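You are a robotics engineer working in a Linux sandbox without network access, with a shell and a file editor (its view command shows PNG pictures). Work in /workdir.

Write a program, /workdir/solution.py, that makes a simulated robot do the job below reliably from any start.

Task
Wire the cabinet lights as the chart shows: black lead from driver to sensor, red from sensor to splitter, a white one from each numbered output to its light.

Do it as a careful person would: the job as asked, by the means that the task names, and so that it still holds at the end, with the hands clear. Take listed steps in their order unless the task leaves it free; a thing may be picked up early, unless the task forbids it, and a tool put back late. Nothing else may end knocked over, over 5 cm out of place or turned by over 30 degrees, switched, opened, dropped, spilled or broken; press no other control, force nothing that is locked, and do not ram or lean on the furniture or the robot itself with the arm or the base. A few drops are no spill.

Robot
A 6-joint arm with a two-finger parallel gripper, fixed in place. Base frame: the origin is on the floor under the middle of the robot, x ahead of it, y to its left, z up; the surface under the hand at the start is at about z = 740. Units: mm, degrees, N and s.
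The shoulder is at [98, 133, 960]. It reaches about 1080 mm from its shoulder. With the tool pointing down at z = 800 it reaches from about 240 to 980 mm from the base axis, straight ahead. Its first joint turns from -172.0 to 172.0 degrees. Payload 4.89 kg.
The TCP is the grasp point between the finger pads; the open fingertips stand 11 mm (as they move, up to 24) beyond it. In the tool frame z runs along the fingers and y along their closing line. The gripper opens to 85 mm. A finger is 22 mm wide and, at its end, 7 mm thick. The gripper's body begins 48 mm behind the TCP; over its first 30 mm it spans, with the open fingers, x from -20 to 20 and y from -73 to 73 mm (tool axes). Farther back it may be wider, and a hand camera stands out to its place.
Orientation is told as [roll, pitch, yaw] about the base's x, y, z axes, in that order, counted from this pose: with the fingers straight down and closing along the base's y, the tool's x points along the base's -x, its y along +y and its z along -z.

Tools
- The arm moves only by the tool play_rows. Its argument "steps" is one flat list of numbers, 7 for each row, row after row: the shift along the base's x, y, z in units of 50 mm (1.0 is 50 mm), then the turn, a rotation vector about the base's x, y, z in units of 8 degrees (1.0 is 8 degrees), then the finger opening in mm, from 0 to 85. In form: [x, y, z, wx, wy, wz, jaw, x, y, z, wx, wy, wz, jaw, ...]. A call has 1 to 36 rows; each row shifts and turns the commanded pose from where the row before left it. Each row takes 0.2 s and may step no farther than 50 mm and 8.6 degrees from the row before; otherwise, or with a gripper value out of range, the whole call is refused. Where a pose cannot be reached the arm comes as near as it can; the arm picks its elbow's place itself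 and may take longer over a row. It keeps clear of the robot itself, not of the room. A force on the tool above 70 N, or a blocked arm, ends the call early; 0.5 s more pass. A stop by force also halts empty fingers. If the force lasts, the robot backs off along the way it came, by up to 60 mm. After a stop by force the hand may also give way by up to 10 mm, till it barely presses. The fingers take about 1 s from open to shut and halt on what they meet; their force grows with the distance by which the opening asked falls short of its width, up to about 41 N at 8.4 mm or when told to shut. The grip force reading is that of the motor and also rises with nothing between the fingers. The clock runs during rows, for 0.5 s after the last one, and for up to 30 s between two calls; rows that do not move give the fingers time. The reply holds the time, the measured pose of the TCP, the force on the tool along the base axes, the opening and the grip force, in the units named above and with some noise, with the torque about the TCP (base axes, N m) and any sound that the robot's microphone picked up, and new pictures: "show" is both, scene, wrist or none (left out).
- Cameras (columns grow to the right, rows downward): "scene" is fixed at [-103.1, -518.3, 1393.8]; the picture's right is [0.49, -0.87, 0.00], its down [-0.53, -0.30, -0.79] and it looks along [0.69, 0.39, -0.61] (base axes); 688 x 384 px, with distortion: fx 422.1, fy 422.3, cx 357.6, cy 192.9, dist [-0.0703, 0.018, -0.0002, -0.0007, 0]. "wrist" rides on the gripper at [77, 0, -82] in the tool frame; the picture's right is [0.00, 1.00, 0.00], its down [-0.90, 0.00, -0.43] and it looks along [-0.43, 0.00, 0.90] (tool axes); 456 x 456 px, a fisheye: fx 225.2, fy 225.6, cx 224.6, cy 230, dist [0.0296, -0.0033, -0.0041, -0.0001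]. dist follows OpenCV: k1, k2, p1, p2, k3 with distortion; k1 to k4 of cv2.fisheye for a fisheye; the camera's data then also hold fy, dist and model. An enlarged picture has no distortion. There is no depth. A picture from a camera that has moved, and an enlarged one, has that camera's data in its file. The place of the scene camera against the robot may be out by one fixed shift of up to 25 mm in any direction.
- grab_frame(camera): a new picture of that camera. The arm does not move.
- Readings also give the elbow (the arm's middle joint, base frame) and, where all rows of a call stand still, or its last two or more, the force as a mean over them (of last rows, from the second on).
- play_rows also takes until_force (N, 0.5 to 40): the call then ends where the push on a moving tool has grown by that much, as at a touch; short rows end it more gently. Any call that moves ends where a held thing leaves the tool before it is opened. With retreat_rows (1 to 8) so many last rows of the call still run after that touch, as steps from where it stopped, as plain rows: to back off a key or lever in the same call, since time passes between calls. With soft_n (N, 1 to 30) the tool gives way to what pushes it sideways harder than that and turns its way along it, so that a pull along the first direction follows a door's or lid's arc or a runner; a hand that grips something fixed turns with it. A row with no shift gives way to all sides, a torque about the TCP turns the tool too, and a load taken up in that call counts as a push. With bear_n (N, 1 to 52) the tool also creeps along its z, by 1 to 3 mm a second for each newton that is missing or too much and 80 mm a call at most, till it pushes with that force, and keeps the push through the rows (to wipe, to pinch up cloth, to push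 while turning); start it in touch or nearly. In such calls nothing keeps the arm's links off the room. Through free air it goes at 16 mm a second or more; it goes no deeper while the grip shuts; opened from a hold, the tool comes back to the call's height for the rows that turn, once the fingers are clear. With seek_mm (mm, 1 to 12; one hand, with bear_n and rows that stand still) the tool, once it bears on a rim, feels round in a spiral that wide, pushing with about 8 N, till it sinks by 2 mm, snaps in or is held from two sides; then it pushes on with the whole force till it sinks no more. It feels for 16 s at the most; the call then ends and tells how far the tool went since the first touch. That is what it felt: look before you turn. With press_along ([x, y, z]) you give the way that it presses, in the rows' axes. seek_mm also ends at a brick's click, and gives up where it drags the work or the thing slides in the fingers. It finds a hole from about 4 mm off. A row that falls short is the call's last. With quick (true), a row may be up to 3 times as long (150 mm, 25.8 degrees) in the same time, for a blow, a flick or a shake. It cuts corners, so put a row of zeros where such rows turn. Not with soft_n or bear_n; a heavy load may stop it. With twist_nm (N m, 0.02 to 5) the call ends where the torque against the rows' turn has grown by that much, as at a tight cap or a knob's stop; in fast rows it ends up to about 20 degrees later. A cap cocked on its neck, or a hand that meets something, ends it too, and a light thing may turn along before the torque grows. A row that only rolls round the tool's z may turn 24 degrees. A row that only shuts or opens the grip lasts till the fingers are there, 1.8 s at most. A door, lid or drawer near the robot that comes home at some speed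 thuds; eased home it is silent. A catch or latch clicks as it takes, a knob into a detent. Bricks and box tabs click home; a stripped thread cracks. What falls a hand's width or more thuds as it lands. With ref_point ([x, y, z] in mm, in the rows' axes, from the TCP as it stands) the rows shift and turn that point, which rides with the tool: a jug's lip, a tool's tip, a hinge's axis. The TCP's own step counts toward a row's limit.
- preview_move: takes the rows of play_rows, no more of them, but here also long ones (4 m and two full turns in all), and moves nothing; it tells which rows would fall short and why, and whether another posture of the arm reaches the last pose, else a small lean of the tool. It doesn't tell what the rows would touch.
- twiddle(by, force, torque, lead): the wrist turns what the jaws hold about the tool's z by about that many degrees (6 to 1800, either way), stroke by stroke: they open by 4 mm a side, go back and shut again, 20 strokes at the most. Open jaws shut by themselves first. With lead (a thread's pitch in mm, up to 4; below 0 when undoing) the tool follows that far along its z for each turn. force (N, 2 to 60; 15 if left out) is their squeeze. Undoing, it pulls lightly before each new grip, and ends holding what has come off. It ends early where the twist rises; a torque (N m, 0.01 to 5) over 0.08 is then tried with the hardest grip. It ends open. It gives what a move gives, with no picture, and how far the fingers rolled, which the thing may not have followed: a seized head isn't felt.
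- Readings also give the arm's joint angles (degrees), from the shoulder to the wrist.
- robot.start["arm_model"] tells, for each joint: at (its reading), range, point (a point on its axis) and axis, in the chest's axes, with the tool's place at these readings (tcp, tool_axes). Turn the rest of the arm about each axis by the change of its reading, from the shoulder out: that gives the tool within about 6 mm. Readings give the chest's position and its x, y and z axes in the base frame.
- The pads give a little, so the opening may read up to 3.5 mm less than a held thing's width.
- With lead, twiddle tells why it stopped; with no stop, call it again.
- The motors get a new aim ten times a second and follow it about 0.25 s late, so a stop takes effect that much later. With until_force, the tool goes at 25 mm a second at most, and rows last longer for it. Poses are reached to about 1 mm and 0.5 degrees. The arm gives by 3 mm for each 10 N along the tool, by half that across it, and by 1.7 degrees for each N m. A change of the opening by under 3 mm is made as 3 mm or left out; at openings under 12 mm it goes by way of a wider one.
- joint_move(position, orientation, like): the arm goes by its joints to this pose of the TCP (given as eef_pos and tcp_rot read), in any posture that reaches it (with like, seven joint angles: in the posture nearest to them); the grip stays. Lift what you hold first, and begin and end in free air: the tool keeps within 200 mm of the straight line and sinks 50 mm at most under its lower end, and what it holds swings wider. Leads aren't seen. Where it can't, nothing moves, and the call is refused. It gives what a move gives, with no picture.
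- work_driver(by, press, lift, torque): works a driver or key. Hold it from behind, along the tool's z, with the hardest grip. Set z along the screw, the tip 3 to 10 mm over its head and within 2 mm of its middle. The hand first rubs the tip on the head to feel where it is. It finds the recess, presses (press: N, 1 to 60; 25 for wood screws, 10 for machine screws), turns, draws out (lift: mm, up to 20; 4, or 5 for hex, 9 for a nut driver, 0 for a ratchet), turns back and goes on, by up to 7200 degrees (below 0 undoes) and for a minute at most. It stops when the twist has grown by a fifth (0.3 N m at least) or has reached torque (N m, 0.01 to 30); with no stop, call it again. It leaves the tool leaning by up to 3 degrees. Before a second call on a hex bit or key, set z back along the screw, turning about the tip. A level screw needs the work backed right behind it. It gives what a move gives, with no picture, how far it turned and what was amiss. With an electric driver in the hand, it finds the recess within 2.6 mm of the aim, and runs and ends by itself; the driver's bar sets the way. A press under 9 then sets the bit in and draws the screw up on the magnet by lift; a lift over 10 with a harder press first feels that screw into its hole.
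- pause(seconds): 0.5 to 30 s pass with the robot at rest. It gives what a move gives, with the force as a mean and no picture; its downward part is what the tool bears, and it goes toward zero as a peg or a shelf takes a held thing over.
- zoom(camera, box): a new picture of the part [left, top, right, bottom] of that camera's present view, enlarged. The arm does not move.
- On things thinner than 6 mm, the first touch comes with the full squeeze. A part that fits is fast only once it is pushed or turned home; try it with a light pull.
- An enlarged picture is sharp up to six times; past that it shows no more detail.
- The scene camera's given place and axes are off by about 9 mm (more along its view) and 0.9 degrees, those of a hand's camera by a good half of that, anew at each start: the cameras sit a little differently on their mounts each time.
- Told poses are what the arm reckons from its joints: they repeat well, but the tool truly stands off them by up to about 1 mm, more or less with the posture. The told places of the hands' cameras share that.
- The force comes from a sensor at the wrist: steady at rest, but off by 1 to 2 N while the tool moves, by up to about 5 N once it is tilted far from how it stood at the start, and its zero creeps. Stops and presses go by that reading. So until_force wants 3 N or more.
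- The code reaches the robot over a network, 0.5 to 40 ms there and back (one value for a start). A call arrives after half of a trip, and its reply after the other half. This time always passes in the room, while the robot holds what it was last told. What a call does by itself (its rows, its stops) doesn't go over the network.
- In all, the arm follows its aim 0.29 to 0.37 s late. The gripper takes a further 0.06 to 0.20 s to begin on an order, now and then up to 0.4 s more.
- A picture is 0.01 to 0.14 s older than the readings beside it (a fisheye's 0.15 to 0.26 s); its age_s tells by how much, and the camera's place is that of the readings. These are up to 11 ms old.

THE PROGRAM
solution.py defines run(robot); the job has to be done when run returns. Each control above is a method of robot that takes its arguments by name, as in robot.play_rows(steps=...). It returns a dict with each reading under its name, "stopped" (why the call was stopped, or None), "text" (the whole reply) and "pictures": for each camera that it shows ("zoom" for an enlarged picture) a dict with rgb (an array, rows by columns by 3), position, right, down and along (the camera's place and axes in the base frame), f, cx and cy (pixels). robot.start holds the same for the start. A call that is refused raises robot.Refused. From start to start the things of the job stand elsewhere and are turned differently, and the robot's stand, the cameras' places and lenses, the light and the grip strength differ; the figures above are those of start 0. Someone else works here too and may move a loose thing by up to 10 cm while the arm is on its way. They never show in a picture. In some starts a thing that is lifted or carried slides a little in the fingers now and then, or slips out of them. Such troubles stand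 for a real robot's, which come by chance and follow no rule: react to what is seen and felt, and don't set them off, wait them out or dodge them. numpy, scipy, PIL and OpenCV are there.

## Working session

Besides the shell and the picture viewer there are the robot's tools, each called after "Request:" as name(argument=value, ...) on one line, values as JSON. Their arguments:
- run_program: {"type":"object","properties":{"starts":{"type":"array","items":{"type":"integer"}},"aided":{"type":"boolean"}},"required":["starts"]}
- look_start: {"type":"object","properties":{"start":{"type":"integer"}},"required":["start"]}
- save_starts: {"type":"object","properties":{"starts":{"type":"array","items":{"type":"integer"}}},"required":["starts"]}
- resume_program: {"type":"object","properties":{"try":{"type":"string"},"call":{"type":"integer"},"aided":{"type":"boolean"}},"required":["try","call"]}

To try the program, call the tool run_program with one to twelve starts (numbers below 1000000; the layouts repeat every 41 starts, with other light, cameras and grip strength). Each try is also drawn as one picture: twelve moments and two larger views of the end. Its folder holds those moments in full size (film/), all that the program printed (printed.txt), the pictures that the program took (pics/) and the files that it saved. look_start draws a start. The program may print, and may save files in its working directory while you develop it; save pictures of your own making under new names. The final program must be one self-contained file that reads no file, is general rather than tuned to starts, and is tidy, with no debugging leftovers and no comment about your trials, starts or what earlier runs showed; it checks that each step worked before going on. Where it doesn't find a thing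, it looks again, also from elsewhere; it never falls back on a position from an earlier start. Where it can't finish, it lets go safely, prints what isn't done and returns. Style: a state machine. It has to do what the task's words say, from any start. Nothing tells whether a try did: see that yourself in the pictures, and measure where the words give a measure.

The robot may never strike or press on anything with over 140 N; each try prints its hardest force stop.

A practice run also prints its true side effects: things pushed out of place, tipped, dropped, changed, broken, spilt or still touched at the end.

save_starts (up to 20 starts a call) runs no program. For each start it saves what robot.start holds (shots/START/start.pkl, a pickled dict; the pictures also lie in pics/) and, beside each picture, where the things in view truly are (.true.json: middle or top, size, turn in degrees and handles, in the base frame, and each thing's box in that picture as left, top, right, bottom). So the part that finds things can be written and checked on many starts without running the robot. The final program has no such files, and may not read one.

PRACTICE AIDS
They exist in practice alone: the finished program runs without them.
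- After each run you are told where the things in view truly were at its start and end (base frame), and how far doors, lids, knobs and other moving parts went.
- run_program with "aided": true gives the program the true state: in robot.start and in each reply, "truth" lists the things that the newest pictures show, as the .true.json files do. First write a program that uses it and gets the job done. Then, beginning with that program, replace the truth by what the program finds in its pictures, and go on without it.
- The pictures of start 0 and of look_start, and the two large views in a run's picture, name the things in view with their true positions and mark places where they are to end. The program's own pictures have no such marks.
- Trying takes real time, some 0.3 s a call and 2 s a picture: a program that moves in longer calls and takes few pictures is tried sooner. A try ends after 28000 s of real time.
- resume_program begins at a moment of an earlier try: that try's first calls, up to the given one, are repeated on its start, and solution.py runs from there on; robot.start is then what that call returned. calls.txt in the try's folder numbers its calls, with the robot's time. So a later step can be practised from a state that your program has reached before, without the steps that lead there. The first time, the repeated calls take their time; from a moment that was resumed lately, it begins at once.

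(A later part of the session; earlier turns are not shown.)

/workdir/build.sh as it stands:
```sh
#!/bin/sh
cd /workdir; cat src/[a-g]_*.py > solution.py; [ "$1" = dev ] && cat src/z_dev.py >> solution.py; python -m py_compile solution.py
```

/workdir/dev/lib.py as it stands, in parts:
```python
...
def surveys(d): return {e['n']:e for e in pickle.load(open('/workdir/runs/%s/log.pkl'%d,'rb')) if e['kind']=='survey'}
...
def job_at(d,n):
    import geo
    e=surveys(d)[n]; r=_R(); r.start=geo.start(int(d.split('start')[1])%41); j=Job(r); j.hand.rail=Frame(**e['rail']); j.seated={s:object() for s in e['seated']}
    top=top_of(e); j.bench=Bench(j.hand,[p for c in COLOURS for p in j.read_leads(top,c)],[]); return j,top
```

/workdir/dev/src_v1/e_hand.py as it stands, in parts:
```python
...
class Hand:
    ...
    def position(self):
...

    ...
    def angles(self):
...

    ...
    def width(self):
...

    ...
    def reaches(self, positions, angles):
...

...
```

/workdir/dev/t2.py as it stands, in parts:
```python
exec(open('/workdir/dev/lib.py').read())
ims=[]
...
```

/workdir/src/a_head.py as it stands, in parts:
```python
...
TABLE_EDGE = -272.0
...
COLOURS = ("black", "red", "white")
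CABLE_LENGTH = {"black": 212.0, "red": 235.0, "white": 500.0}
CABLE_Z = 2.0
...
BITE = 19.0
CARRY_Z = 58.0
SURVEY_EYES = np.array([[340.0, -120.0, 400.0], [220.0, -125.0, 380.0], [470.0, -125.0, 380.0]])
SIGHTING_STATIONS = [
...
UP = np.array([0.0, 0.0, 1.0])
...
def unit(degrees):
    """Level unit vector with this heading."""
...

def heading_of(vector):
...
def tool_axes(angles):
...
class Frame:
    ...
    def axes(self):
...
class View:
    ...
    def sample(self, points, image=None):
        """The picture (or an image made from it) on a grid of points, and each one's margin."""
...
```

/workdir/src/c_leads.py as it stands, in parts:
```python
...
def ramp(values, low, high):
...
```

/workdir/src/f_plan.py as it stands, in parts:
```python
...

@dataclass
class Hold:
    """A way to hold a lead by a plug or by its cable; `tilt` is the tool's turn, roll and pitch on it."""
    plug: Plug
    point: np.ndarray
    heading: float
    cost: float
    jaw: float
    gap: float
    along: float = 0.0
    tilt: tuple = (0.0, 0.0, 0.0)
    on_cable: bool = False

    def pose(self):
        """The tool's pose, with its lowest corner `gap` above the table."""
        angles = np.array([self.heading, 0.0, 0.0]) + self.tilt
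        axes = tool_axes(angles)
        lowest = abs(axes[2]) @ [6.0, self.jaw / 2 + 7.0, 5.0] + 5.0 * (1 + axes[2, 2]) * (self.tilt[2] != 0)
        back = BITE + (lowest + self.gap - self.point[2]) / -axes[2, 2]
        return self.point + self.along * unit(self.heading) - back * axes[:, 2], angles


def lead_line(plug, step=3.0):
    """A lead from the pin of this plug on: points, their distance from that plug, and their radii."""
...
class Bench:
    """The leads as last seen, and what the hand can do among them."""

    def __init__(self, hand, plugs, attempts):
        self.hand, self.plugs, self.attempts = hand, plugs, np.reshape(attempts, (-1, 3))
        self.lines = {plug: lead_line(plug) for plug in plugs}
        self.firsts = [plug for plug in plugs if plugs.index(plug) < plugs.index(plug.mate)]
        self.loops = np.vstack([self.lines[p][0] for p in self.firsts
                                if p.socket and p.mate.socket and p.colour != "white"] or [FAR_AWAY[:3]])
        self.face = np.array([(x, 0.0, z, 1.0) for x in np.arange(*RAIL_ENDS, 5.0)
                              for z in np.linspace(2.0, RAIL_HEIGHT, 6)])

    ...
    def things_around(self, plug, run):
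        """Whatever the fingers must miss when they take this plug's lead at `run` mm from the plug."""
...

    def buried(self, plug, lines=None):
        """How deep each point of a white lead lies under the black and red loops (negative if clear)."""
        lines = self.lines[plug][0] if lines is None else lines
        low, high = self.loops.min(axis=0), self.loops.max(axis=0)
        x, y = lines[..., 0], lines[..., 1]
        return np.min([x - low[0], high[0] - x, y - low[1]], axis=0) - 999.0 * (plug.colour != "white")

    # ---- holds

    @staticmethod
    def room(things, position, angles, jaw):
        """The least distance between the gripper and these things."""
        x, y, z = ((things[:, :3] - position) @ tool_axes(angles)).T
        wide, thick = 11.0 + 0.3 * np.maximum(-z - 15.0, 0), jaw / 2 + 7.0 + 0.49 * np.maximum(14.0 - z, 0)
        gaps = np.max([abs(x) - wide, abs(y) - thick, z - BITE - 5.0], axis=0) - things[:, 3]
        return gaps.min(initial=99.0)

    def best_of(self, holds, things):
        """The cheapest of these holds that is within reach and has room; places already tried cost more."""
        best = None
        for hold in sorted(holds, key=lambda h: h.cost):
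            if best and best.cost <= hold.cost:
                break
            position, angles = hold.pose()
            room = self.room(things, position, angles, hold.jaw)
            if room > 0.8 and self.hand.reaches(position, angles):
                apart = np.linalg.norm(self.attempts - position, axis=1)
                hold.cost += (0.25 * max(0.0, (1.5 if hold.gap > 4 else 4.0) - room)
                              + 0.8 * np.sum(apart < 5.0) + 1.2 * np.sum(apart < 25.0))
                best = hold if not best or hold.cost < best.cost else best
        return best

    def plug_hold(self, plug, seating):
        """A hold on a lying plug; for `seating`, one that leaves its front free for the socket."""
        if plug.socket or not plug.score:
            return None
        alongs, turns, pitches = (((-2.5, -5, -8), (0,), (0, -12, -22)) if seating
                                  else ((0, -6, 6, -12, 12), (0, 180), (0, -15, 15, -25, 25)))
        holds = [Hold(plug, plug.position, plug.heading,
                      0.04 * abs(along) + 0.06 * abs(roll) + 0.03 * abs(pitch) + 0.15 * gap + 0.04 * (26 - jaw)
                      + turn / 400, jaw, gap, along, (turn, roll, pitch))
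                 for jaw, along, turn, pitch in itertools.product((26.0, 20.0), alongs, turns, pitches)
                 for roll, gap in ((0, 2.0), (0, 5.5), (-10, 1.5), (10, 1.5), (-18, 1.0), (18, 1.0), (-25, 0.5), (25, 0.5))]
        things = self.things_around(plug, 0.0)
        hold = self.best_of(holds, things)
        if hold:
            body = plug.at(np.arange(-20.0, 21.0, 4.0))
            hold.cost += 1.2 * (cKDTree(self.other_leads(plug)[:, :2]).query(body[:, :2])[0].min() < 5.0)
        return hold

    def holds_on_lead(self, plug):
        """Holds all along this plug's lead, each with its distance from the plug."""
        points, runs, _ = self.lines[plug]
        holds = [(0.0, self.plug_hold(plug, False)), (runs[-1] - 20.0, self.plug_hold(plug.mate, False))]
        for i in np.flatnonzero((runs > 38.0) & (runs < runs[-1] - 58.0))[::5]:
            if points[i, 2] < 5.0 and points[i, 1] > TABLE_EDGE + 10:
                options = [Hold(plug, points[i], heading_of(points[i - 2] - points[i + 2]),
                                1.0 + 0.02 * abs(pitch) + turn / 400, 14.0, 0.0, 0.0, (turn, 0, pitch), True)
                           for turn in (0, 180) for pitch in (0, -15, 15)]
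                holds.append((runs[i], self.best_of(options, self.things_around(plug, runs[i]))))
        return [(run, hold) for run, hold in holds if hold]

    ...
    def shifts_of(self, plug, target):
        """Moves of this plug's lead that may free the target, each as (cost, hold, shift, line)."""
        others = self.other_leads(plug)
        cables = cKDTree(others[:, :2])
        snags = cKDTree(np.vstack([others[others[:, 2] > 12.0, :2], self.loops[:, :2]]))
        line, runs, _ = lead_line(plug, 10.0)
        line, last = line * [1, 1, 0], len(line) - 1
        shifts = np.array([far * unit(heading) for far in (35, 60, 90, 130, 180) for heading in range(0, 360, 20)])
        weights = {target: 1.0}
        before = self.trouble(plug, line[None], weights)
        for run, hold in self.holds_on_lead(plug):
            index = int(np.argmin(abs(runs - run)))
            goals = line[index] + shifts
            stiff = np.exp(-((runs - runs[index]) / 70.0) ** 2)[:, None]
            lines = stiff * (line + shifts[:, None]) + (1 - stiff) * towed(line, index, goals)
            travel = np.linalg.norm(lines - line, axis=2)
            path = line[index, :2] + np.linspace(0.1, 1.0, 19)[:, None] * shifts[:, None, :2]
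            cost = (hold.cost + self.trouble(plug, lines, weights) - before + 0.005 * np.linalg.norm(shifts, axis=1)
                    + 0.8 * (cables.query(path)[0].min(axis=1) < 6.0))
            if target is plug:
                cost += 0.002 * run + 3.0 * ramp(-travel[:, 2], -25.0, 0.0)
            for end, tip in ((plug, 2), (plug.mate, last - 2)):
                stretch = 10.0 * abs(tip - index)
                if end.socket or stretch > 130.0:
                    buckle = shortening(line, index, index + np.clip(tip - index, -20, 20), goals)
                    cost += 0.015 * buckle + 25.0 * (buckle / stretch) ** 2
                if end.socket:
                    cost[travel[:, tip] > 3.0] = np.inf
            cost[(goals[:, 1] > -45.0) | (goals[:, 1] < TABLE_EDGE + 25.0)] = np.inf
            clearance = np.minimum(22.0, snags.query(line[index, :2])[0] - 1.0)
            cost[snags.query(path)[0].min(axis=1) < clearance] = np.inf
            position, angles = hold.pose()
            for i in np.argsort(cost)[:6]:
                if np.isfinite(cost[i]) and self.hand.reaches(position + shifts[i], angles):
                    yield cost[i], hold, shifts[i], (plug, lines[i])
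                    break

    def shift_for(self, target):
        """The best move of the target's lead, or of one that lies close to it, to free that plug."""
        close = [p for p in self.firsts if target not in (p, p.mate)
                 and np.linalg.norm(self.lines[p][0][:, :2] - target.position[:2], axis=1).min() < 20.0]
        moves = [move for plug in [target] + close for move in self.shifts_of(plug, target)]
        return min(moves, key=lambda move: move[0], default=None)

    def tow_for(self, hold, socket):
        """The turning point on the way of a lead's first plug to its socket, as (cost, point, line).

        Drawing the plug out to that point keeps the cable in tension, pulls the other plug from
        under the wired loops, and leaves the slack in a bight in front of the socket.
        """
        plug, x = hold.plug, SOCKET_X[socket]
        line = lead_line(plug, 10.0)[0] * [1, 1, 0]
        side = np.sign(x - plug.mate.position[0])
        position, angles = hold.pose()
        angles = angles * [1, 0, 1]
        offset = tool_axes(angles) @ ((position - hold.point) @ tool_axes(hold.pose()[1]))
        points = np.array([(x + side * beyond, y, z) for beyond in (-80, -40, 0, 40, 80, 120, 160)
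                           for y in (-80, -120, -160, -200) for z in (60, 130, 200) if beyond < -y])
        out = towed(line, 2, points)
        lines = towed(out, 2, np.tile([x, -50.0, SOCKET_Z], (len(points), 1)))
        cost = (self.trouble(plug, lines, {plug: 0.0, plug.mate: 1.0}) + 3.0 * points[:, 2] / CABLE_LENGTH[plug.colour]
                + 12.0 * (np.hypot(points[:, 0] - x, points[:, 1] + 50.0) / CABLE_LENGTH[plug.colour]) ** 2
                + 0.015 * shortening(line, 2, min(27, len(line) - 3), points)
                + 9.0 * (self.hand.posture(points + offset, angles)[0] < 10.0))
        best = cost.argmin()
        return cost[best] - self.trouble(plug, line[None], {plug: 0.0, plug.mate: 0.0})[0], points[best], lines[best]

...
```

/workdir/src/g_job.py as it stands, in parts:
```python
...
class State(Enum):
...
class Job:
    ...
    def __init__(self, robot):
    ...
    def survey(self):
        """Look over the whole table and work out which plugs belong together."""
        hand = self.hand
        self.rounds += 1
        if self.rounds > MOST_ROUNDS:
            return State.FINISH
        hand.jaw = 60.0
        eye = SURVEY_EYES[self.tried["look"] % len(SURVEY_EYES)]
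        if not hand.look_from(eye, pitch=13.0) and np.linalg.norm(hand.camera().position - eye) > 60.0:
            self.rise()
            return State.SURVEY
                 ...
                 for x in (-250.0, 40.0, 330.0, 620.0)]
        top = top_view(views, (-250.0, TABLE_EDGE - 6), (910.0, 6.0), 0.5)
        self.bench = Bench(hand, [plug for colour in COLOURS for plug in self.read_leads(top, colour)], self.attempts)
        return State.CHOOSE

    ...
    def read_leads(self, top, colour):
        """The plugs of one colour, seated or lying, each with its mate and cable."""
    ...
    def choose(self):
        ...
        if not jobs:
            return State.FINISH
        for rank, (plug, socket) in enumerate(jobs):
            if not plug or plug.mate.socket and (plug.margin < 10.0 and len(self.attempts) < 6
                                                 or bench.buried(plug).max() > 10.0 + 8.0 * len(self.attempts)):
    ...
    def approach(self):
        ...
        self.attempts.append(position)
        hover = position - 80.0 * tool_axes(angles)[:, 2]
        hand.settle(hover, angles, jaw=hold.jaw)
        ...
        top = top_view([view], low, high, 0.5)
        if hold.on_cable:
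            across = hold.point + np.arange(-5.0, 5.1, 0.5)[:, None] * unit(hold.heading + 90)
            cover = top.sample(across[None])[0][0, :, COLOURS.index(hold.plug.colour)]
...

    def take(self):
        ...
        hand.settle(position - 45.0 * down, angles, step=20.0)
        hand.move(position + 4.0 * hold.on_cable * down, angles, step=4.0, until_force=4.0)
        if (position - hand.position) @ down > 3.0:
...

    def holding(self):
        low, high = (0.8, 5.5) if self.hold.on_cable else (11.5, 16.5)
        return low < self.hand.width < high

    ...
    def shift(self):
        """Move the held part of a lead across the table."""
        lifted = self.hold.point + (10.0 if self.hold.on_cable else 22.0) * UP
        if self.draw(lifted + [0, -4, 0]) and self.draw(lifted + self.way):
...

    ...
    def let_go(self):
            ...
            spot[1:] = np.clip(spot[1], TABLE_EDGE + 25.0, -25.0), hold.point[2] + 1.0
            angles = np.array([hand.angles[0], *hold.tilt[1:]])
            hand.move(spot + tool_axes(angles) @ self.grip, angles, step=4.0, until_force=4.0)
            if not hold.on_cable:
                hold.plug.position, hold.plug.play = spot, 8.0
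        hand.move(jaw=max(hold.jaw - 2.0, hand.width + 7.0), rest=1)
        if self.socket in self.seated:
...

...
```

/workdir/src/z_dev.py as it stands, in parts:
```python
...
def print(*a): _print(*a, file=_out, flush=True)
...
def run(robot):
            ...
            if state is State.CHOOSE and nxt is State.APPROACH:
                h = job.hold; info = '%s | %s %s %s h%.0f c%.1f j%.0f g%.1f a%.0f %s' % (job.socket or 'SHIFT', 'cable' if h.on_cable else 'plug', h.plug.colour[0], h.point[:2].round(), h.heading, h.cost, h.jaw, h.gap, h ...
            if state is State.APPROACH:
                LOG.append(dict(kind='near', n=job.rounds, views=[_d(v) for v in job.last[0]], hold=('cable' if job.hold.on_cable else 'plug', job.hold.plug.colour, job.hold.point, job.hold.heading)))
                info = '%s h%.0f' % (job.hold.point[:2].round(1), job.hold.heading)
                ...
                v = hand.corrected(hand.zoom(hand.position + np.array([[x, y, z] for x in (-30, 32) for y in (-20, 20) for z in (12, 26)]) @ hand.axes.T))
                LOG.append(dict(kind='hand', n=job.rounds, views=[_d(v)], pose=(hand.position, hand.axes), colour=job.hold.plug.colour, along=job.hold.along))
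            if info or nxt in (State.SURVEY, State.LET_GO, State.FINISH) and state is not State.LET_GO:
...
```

```bash
cd /workdir; python - <<'E'
p='src/f_plan.py'; s=open(p).read()
def rep(a,b,n=1):
    global s
    assert s.count(a)>=1,a
    s=s.replace(a,b)
rep('''    """A way to hold a lead by a plug or by its cable; `tilt` is the tool's turn, roll and pitch on it."""
    plug: Plug
    point: np.ndarray
    heading: float
    cost: float
    jaw: float
    gap: float
    along: float = 0.0
    tilt: tuple = (0.0, 0.0, 0.0)
    on_cable: bool = False
''','''    """A way to hold a lead.

    `offset` is the tool's place ahead and to the left of the point, `tilt` its turn, roll and pitch.
    """
    kind: Grasp
    plug: Plug
    point: np.ndarray
    heading: float
    cost: float
    jaw: float
    gap: float
    offset: tuple = (0.0, 0.0)
    tilt: tuple = (0.0, 0.0, 0.0)
''')
rep('''@dataclass
class Hold:''','''class Grasp(Enum):
    """What the fingers close on, with its width."""
    FLANKS = 14.0
    ENDS = 26.0
    CABLE = 3.2


@dataclass
class Hold:''')
rep("return self.point + self.along * unit(self.heading) - back * axes[:, 2], angles","return self.point + self.offset @ unit(self.heading + np.array([0.0, 90.0])) - back * axes[:, 2], angles")
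rep('''    def __init__(self, hand, plugs, attempts):
        self.hand, self.plugs, self.attempts = hand, plugs, np.reshape(attempts, (-1, 3))''','''    def __init__(self, hand, top, plugs, attempts):
        self.hand, self.top, self.plugs, self.attempts = hand, top, plugs, np.reshape(attempts, (-1, 3))''')
rep('''    # ---- holds
''','''    def lying_over(self, plug):
        """The loose white leads that lie on top of this black or red one, and would get caught in its loop."""
        points = lead_line(plug, 1.0)[0]
        cover = self.top.sample(points[None] + CABLE_Z * UP)[0][0]
        hidden = points[(cover[:, 2] > 0.7) & (cover[:, COLOURS.index(plug.colour)] < 0.3)][:, :2]
        return [p for p in self.firsts if p.colour == "white" != plug.colour and not (p.socket and p.mate.socket)
                and np.sum(cKDTree(self.lines[p][0][:, :2]).query(hidden)[0] < 3.0) >= 2]

    # ---- holds
''')
rep('''            if room > 0.8 and self.hand.reaches(position, angles):''','''            if room > 0.8 and self.hand.reaches(position - np.outer([0.0, HOVER], tool_axes(angles)[:, 2]), angles):''')
old=s[s.index("        holds = [Hold(plug, plug.position, plug.heading,"):s.index("        things = self.things_around(plug, 0.0)")]
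rep(old,'''        holds = [Hold(Grasp.FLANKS, plug, plug.position, plug.heading,
                      0.04 * abs(along) + 0.06 * abs(roll) + 0.03 * abs(pitch) + 0.15 * gap + 0.04 * (26 - jaw)
                      + turn / 400, jaw, gap, (along, 0.0), (turn, roll, pitch))
                 for jaw, along, turn, pitch in itertools.product((26.0, 20.0), alongs, turns, pitches)
                 for roll, gap in ((0, 2.0), (0, 5.5), (-10, 1.5), (10, 1.5), (-18, 1.0), (18, 1.0))]
        holds += [Hold(Grasp.ENDS, plug, plug.position, plug.heading, 2.2 + 0.1 * abs(aside) + 0.03 * abs(pitch),
                       36.0, 9.0, (0.0, aside), (turn, 0, pitch))
                  for aside, turn, pitch in itertools.product((0, -3, 3, -6, 6), (90, -90), (0, -12, 12, -20, 20))
                  if not seating]
''')
rep('''                options = [Hold(plug, points[i], heading_of(points[i - 2] - points[i + 2]),
                                1.0 + 0.02 * abs(pitch) + turn / 400, 14.0, 0.0, 0.0, (turn, 0, pitch), True)''','''                options = [Hold(Grasp.CABLE, plug, points[i], heading_of(points[i - 2] - points[i + 2]),
                                1.0 + 0.02 * abs(pitch) + turn / 400, 14.0, 0.0, tilt=(turn, 0, pitch))''')
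rep("for far in (35, 60, 90, 130, 180) for","for far in (35, 60, 90, 130, 180, 250) for")
rep('''            if target is plug:
                cost += 0.002 * run + 3.0 * ramp(-travel[:, 2], -25.0, 0.0)
''','''            if target is plug:
                cost += 0.002 * run + 3.0 * ramp(-travel[:, 2], -25.0, 0.0)
            elif plug.colour != target.colour:
                gaps = cKDTree(self.lines[target][0][:, :2]).query(lines[..., :2])[0]
                overhang = np.minimum(gaps.argmin(axis=1), last - gaps.argmin(axis=1))
                cost += ramp(-gaps.min(axis=1), -30.0, -6.0) * (4.0 + 0.15 * overhang)
''')
rep('''    def shift_for(self, target):
        """The best move of the target's lead, or of one that lies close to it, to free that plug."""
        close = [p for p in self.firsts if target not in (p, p.mate)
                 and np.linalg.norm(self.lines[p][0][:, :2] - target.position[:2], axis=1).min() < 20.0]
        moves = [move for plug in [target] + close for move in self.shifts_of(plug, target)]
''','''    def shift_for(self, target, leads=()):
        """The best move to free a plug: of one of these leads, else of its own or one that lies close to it."""
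        leads = leads or [target] + [
            p for p in self.firsts if target not in (p, p.mate)
            and np.linalg.norm(self.lines[p][0][:, :2] - target.position[:2], axis=1).min() < 20.0]
        moves = [move for plug in leads for move in self.shifts_of(plug, target)]
''')
open(p,'w').write(s)

p='src/a_head.py'; s=open(p).read()
rep("CARRY_Z = 58.0\n","HOVER = 80.0\nCARRY_Z = 58.0\n"); open(p,'w').write(s)

p='src/g_job.py'; s=open(p).read()
rep("self.bench = Bench(hand, [plug for colour in COLOURS for plug in self.read_leads(top, colour)], self.attempts)","plugs = [plug for colour in COLOURS for plug in self.read_leads(top, colour)]\n        self.bench = Bench(hand, top, plugs, self.attempts)")
rep('''        for rank, (plug, socket) in enumerate(jobs):
            if not plug or''','''        over = bench.lying_over(jobs[0][0]) if jobs[0][0] and len(self.attempts) < 3 else []
        move = bench.shift_for(jobs[0][0], over) if over else None
        if move:
            self.socket, (_, self.hold, self.way, self.outcome) = None, move
            return State.APPROACH
        for rank, (plug, socket) in enumerate(jobs):
            if not plug or''')
rep("hover = position - 80.0 * tool_axes","hover = position - HOVER * tool_axes")
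rep("        if hold.on_cable:\n            across","        if hold.kind is Grasp.CABLE:\n            across")
rep("hand.move(position + 4.0 * hold.on_cable * down,","hand.move(position + 4.0 * (hold.kind is not Grasp.FLANKS) * down,")
rep('''        low, high = (0.8, 5.5) if self.hold.on_cable else (11.5, 16.5)
        return low < self.hand.width < high''','''        return abs(self.hand.width - self.hold.kind.value) < 2.5''')
rep("lifted = self.hold.point + (10.0 if self.hold.on_cable else 22.0) * UP","lifted = self.hold.point + (22.0 if self.hold.kind is Grasp.FLANKS else 14.0) * UP")
rep('''            angles = np.array([hand.angles[0], *hold.tilt[1:]])
''','''            angles = np.array([hand.angles[0], *hold.tilt[1:]])
            for _ in range(6):
                if not hand.reaches(spot + np.array([[0, 0, BITE], [0, 0, 150.0]]), angles):
                    spot[0] += 25.0 * np.sign(SURVEY_EYES[0, 0] - spot[0])
''')
rep("            if not hold.on_cable:\n","            if hold.kind is not Grasp.CABLE:\n")
open(p,'w').write(s)

p='src/z_dev.py'; s=open(p).read()
rep("'cable' if h.on_cable else 'plug'","h.kind.name.lower()"); rep("'cable' if job.hold.on_cable else 'plug'","job.hold.kind.name")
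rep("a%.0f %s'","a%.0f,%.0f %s'"); rep("h.gap, h.along,","h.gap, *h.offset,"); rep("job.hold.along","job.hold.offset[0]")
open(p,'w').write(s)
p='dev/lib.py'; s=open(p).read()
rep("Bench(j.hand,[p","Bench(j.hand,top,[p"); open(p,'w').write(s)
E
cd dev; python t2.py 016_start6:1 017_start11:1 018_start14:1,3 017_start16:1 016_start40:1 018_start29:1,2 017_start1:1 017_start9:1; ls ../runs | grep -c 016
```

```text
start6 R1 APPROACH None c0.3 g2.0  | 5.3 0.4 b0.86/123 r0.62/111 w0.84/122 w0.84/122 w0.80/120 w0.86/123
start11 R1 APPROACH driver out c1.3 g1.5 (0, -10, -12) z60 | 3.9 0.0 b0.86/123 r0.94/127 w0.91/126 w0.80/120 w0.92/126 w0.93/126
start14 R1 APPROACH None c0.8 g5.5  | 5.3 0.1 b0.82/121 r0.95/128 w0.87/124 w0.63/111 w0.82/121 w0.82/121
start14 R3 APPROACH sensor out c0.6 g2.0  z60 | 6.8 0.0 r0.95/128 w0.85/34 w0.74/32 w0.82/112 w0.81/112
start16 R1 APPROACH driver out c0.6 g2.0  z60 | 4.9 0.0 b0.83/121 r0.92/126 w0.88/124 w0.90/125 w0.94/127 w0.80/120
start40 R1 APPROACH None c1.0 g0.0  | 5.7 0.4 b0.65/113 r0.91/125 w0.70/115 w0.82/121 w0.90/125 w0.92/126
start29 R1 APPROACH None c2.5 g9.0 (90, 0, 0) | 5.9 0.1 b0.62/111 r0.95/127 w0.75/117 w0.78/118 w0.91/125 w0.86/123
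start29 R2 APPROACH None c2.9 g9.0 (90, 0, 20) | 5.5 0.1 b0.60/111 r0.95/128 w0.79/120 w0.78/118 w0.91/125 w0.87/123
start1 R1 APPROACH driver out c2.9 g1.0 (0, -18, -12) z60 | 4.4 0.0 b0.79/120 r0.94/127 w0.84/122 w0.93/126 w0.94/127 w0.85/123
start9 R1 APPROACH driver out c3.0 g1.0 (0, -18, -22) z60 | 5.3 0.0 b0.78/20 r0.93/126 w0.81/102 w0.81/121 w0.93/126 w0.92/102
10
```

View /workdir/dev/v.png

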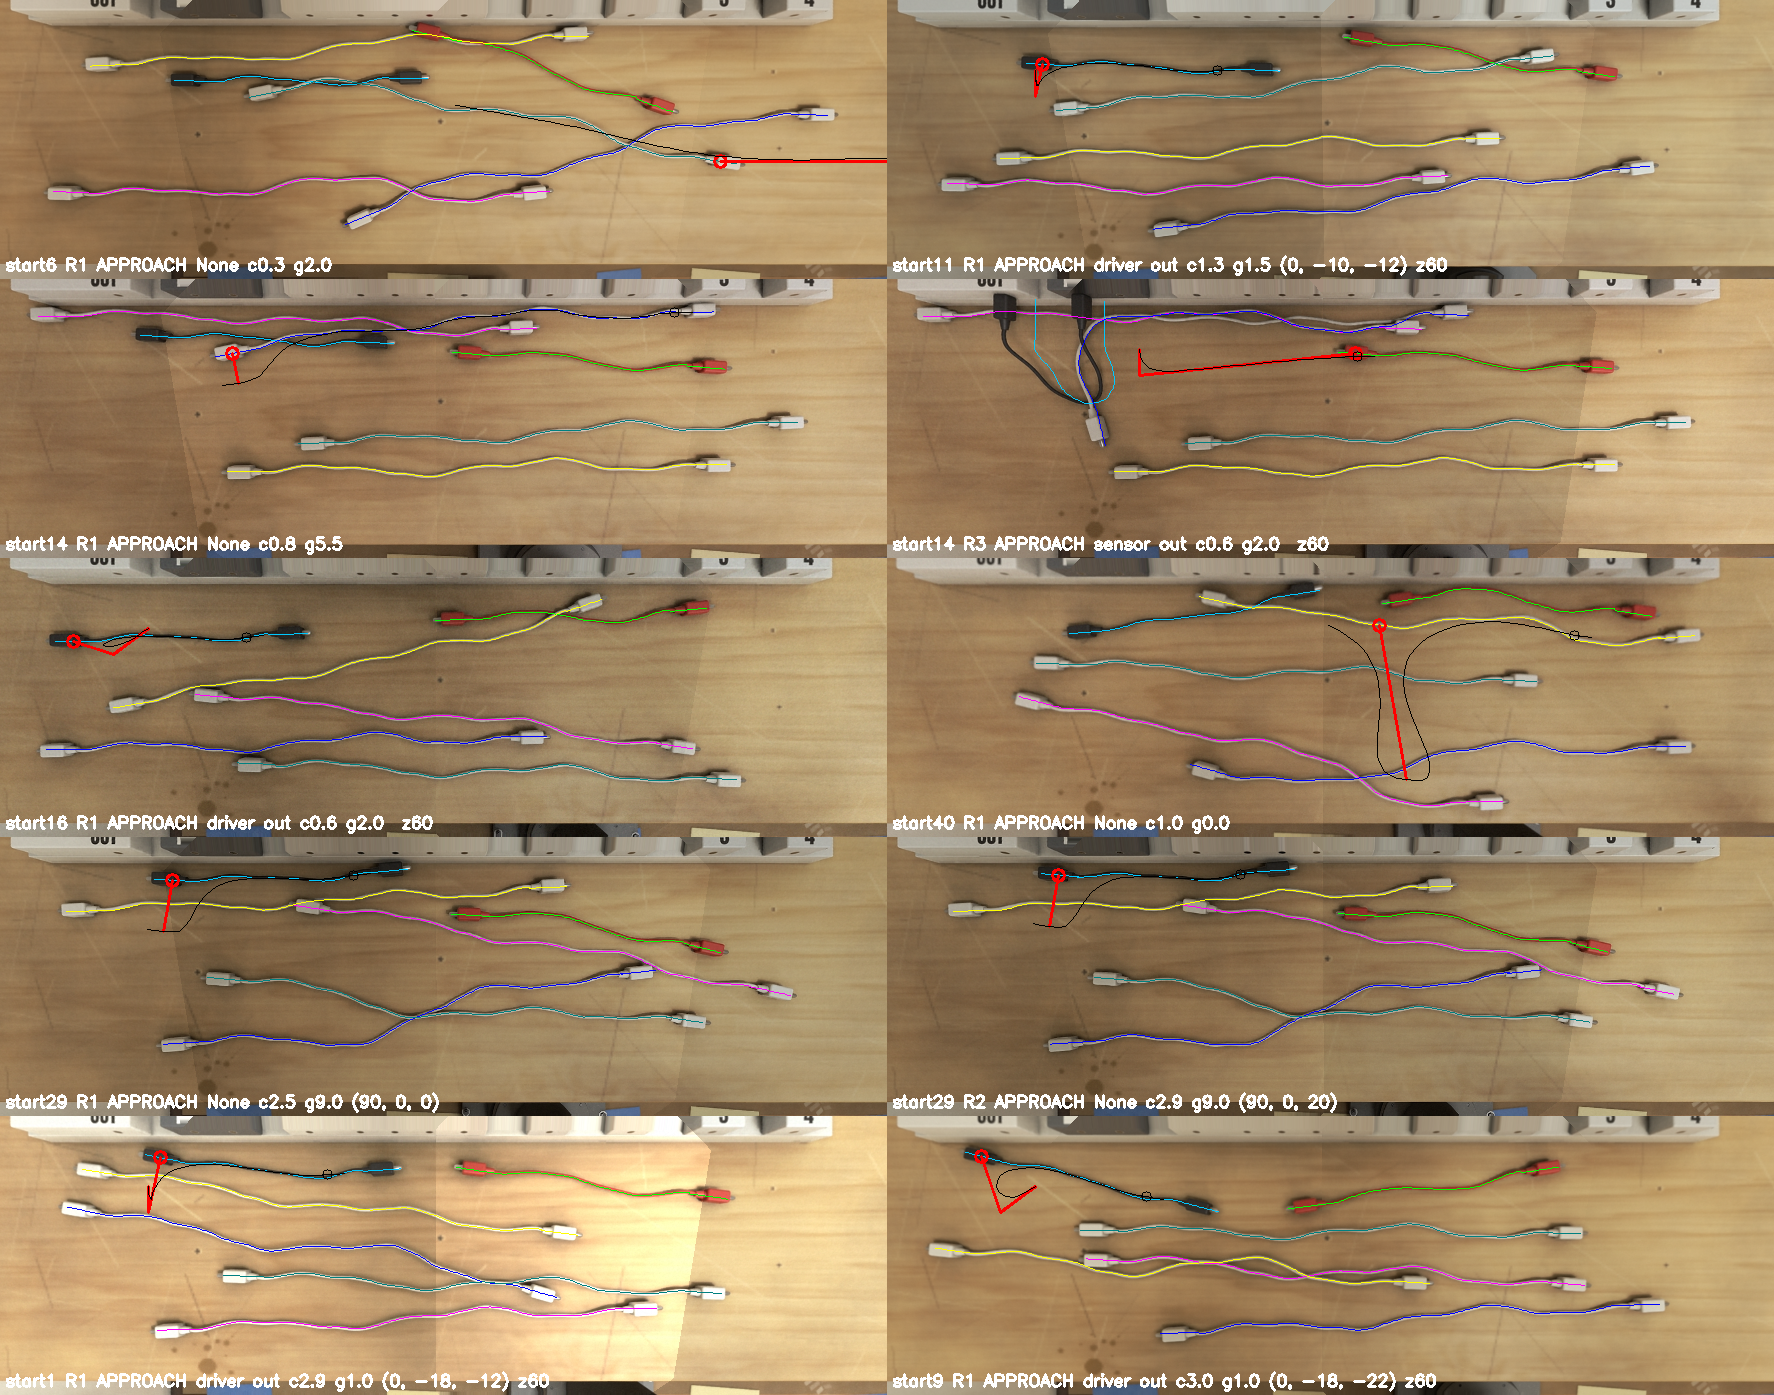

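```bash
cd /workdir; python - <<'E'
p='src/f_plan.py'; s=open(p).read()
def rep(a,b,n=1):
    global s
    assert s.count(a)>=1,a
    s=s.replace(a,b)
old=s[s.index("    def lying_over(self, plug):"):s.index("    # ---- holds")]
rep(old,'''    def covered(self, plug):
        """Whether a white lead lies on top of this black or red one, and would get caught in its loop."""
        cover = self.top.sample(lead_line(plug, 1.0)[0][None] + CABLE_Z * UP)[0][0]
        return np.sum((cover[:, 2] > 0.7) & (cover[:, COLOURS.index(plug.colour)] < 0.3) & (np.arange(len(cover)) > 35)
                      & (np.arange(len(cover))[::-1] > 35)) >= 2

''')
rep("for far in (35, 60, 90, 130, 180, 250) for","for far in (35, 60, 90, 130, 180) for")
old=s[s.index("            elif plug.colour != target.colour:"):s.index("            for end, tip in ((plug, 2)")]
rep(old,"")
rep('''    def shift_for(self, target, leads=()):
        """The best move to free a plug: of one of these leads, else of its own or one that lies close to it."""
        leads = leads or [target] + [
            p for p in self.firsts if target not in (p, p.mate)
            and np.linalg.norm(self.lines[p][0][:, :2] - target.position[:2], axis=1).min() < 20.0]
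        moves = [move for plug in leads for move in self.shifts_of(plug, target)]
''','''    def shift_for(self, target):
        """The best move of the target's lead, or of one that lies close to it, to free that plug."""
        close = [p for p in self.firsts if target not in (p, p.mate)
                 and np.linalg.norm(self.lines[p][0][:, :2] - target.position[:2], axis=1).min() < 20.0]
        moves = [move for plug in [target] + close for move in self.shifts_of(plug, target)]
''')
rep("cost[(goals[:, 1] > -45.0) | (goals[:, 1] < TABLE_EDGE + 25.0)] = np.inf","cost[np.any((goals[:, :2] < [-150.0, TABLE_EDGE + 25.0]) | (goals[:, :2] > [790.0, -45.0]), axis=1)] = np.inf")
rep('''        the wired loops, and leaves''','''XX''') if 0 else None
rep('''        under the wired loops, and leaves the slack in a bight in front of the socket.
''','''        under the wired loops, and leaves the slack in a bight in front of the socket.
        A short lead with another one on top of it is lifted right off the table instead.
''')
rep('''        side = np.sign(x - plug.mate.position[0])
''','''        if self.covered(plug):
            line = np.linspace([x, -50.0, 0.0], [x + 210.0, -110.0, 0.0], len(line))
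            return 0.0, np.array([x + 150.0, -110.0, CABLE_LENGTH[plug.colour] + 55.0]), line
        side = np.sign(x - plug.mate.position[0])
''')
open(p,'w').write(s)
p='src/g_job.py'; s=open(p).read()
old=s[s.index("        over = bench.lying_over"):s.index("        for rank, (plug, socket) in enumerate(jobs):")]
rep(old,""); open(p,'w').write(s)
E
python - <<'E'
p='/workdir/src/f_plan.py'; s=open(p).read()
old=s[s.index("        cover = self.top.sample(lead_line(plug, 1.0)"):s.index("    # ---- holds")]
s=s.replace(old,'''        cover = self.top.sample(lead_line(plug, 1.0)[0][None, 35:-35] + CABLE_Z * UP)[0][0]
        return np.sum((cover[:, 2] > 0.7) & (cover[:, COLOURS.index(plug.colour)] < 0.3)) >= 2

''');open(p,'w').write(s)
E
cd dev; cat > x1.py <<'E'
exec(open('/workdir/dev/lib.py').read())
import os
seen={}
for d in sorted(os.listdir('/workdir/runs')):
    if d[:3]>='016' and os.path.exists('/workdir/runs/'+d+'/log.pkl') and 1 in surveys(d): seen[int(d.split('start')[1])%41]=d
for s,d in sorted(seen.items()):
    j,top=job_at(d,1); b=j.bench
    print(s,[int(b.covered(c)) for c in b.firsts],end='; ')
E
python x1.py; cd ..; ./build.sh dev
```

```text
1 [0, 0, 0, 0, 0, 0]; 2 [0, 0, 0, 0, 0, 0]; 3 [0, 0, 0, 0, 0, 0]; 4 [0, 0, 0, 0, 0, 0]; 5 [0, 0, 0, 0, 0, 0]; 6 [1, 0, 0, 0, 0, 0]; 7 [0, 0, 0, 0, 0, 0]; 8 [0, 0, 0, 0, 0, 0]; 9 [0, 0, 0, 0, 0, 0]; 10 [0, 0, 0, 0, 0, 0]; 11 [0, 1, 0, 0, 0, 0]; 12 [0, 0, 0, 0, 0, 0]; 13 [0, 0, 0, 0, 0, 0]; 14 [1, 0, 0, 0, 0, 0]; 15 [0, 0, 0, 0, 0, 0]; 16 [0, 1, 0, 0, 0, 0]; 17 [0, 0, 0, 0, 0, 0]; 20 [0, 0, 0, 0, 0, 0]; 29 [0, 0, 0, 0, 0, 0]; 31 [0, 0, 0, 0, 0, 0]; 37 [0, 0, 0, 0, 0, 0]; 40 [1, 0, 0, 0, 0, 0]; 
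```

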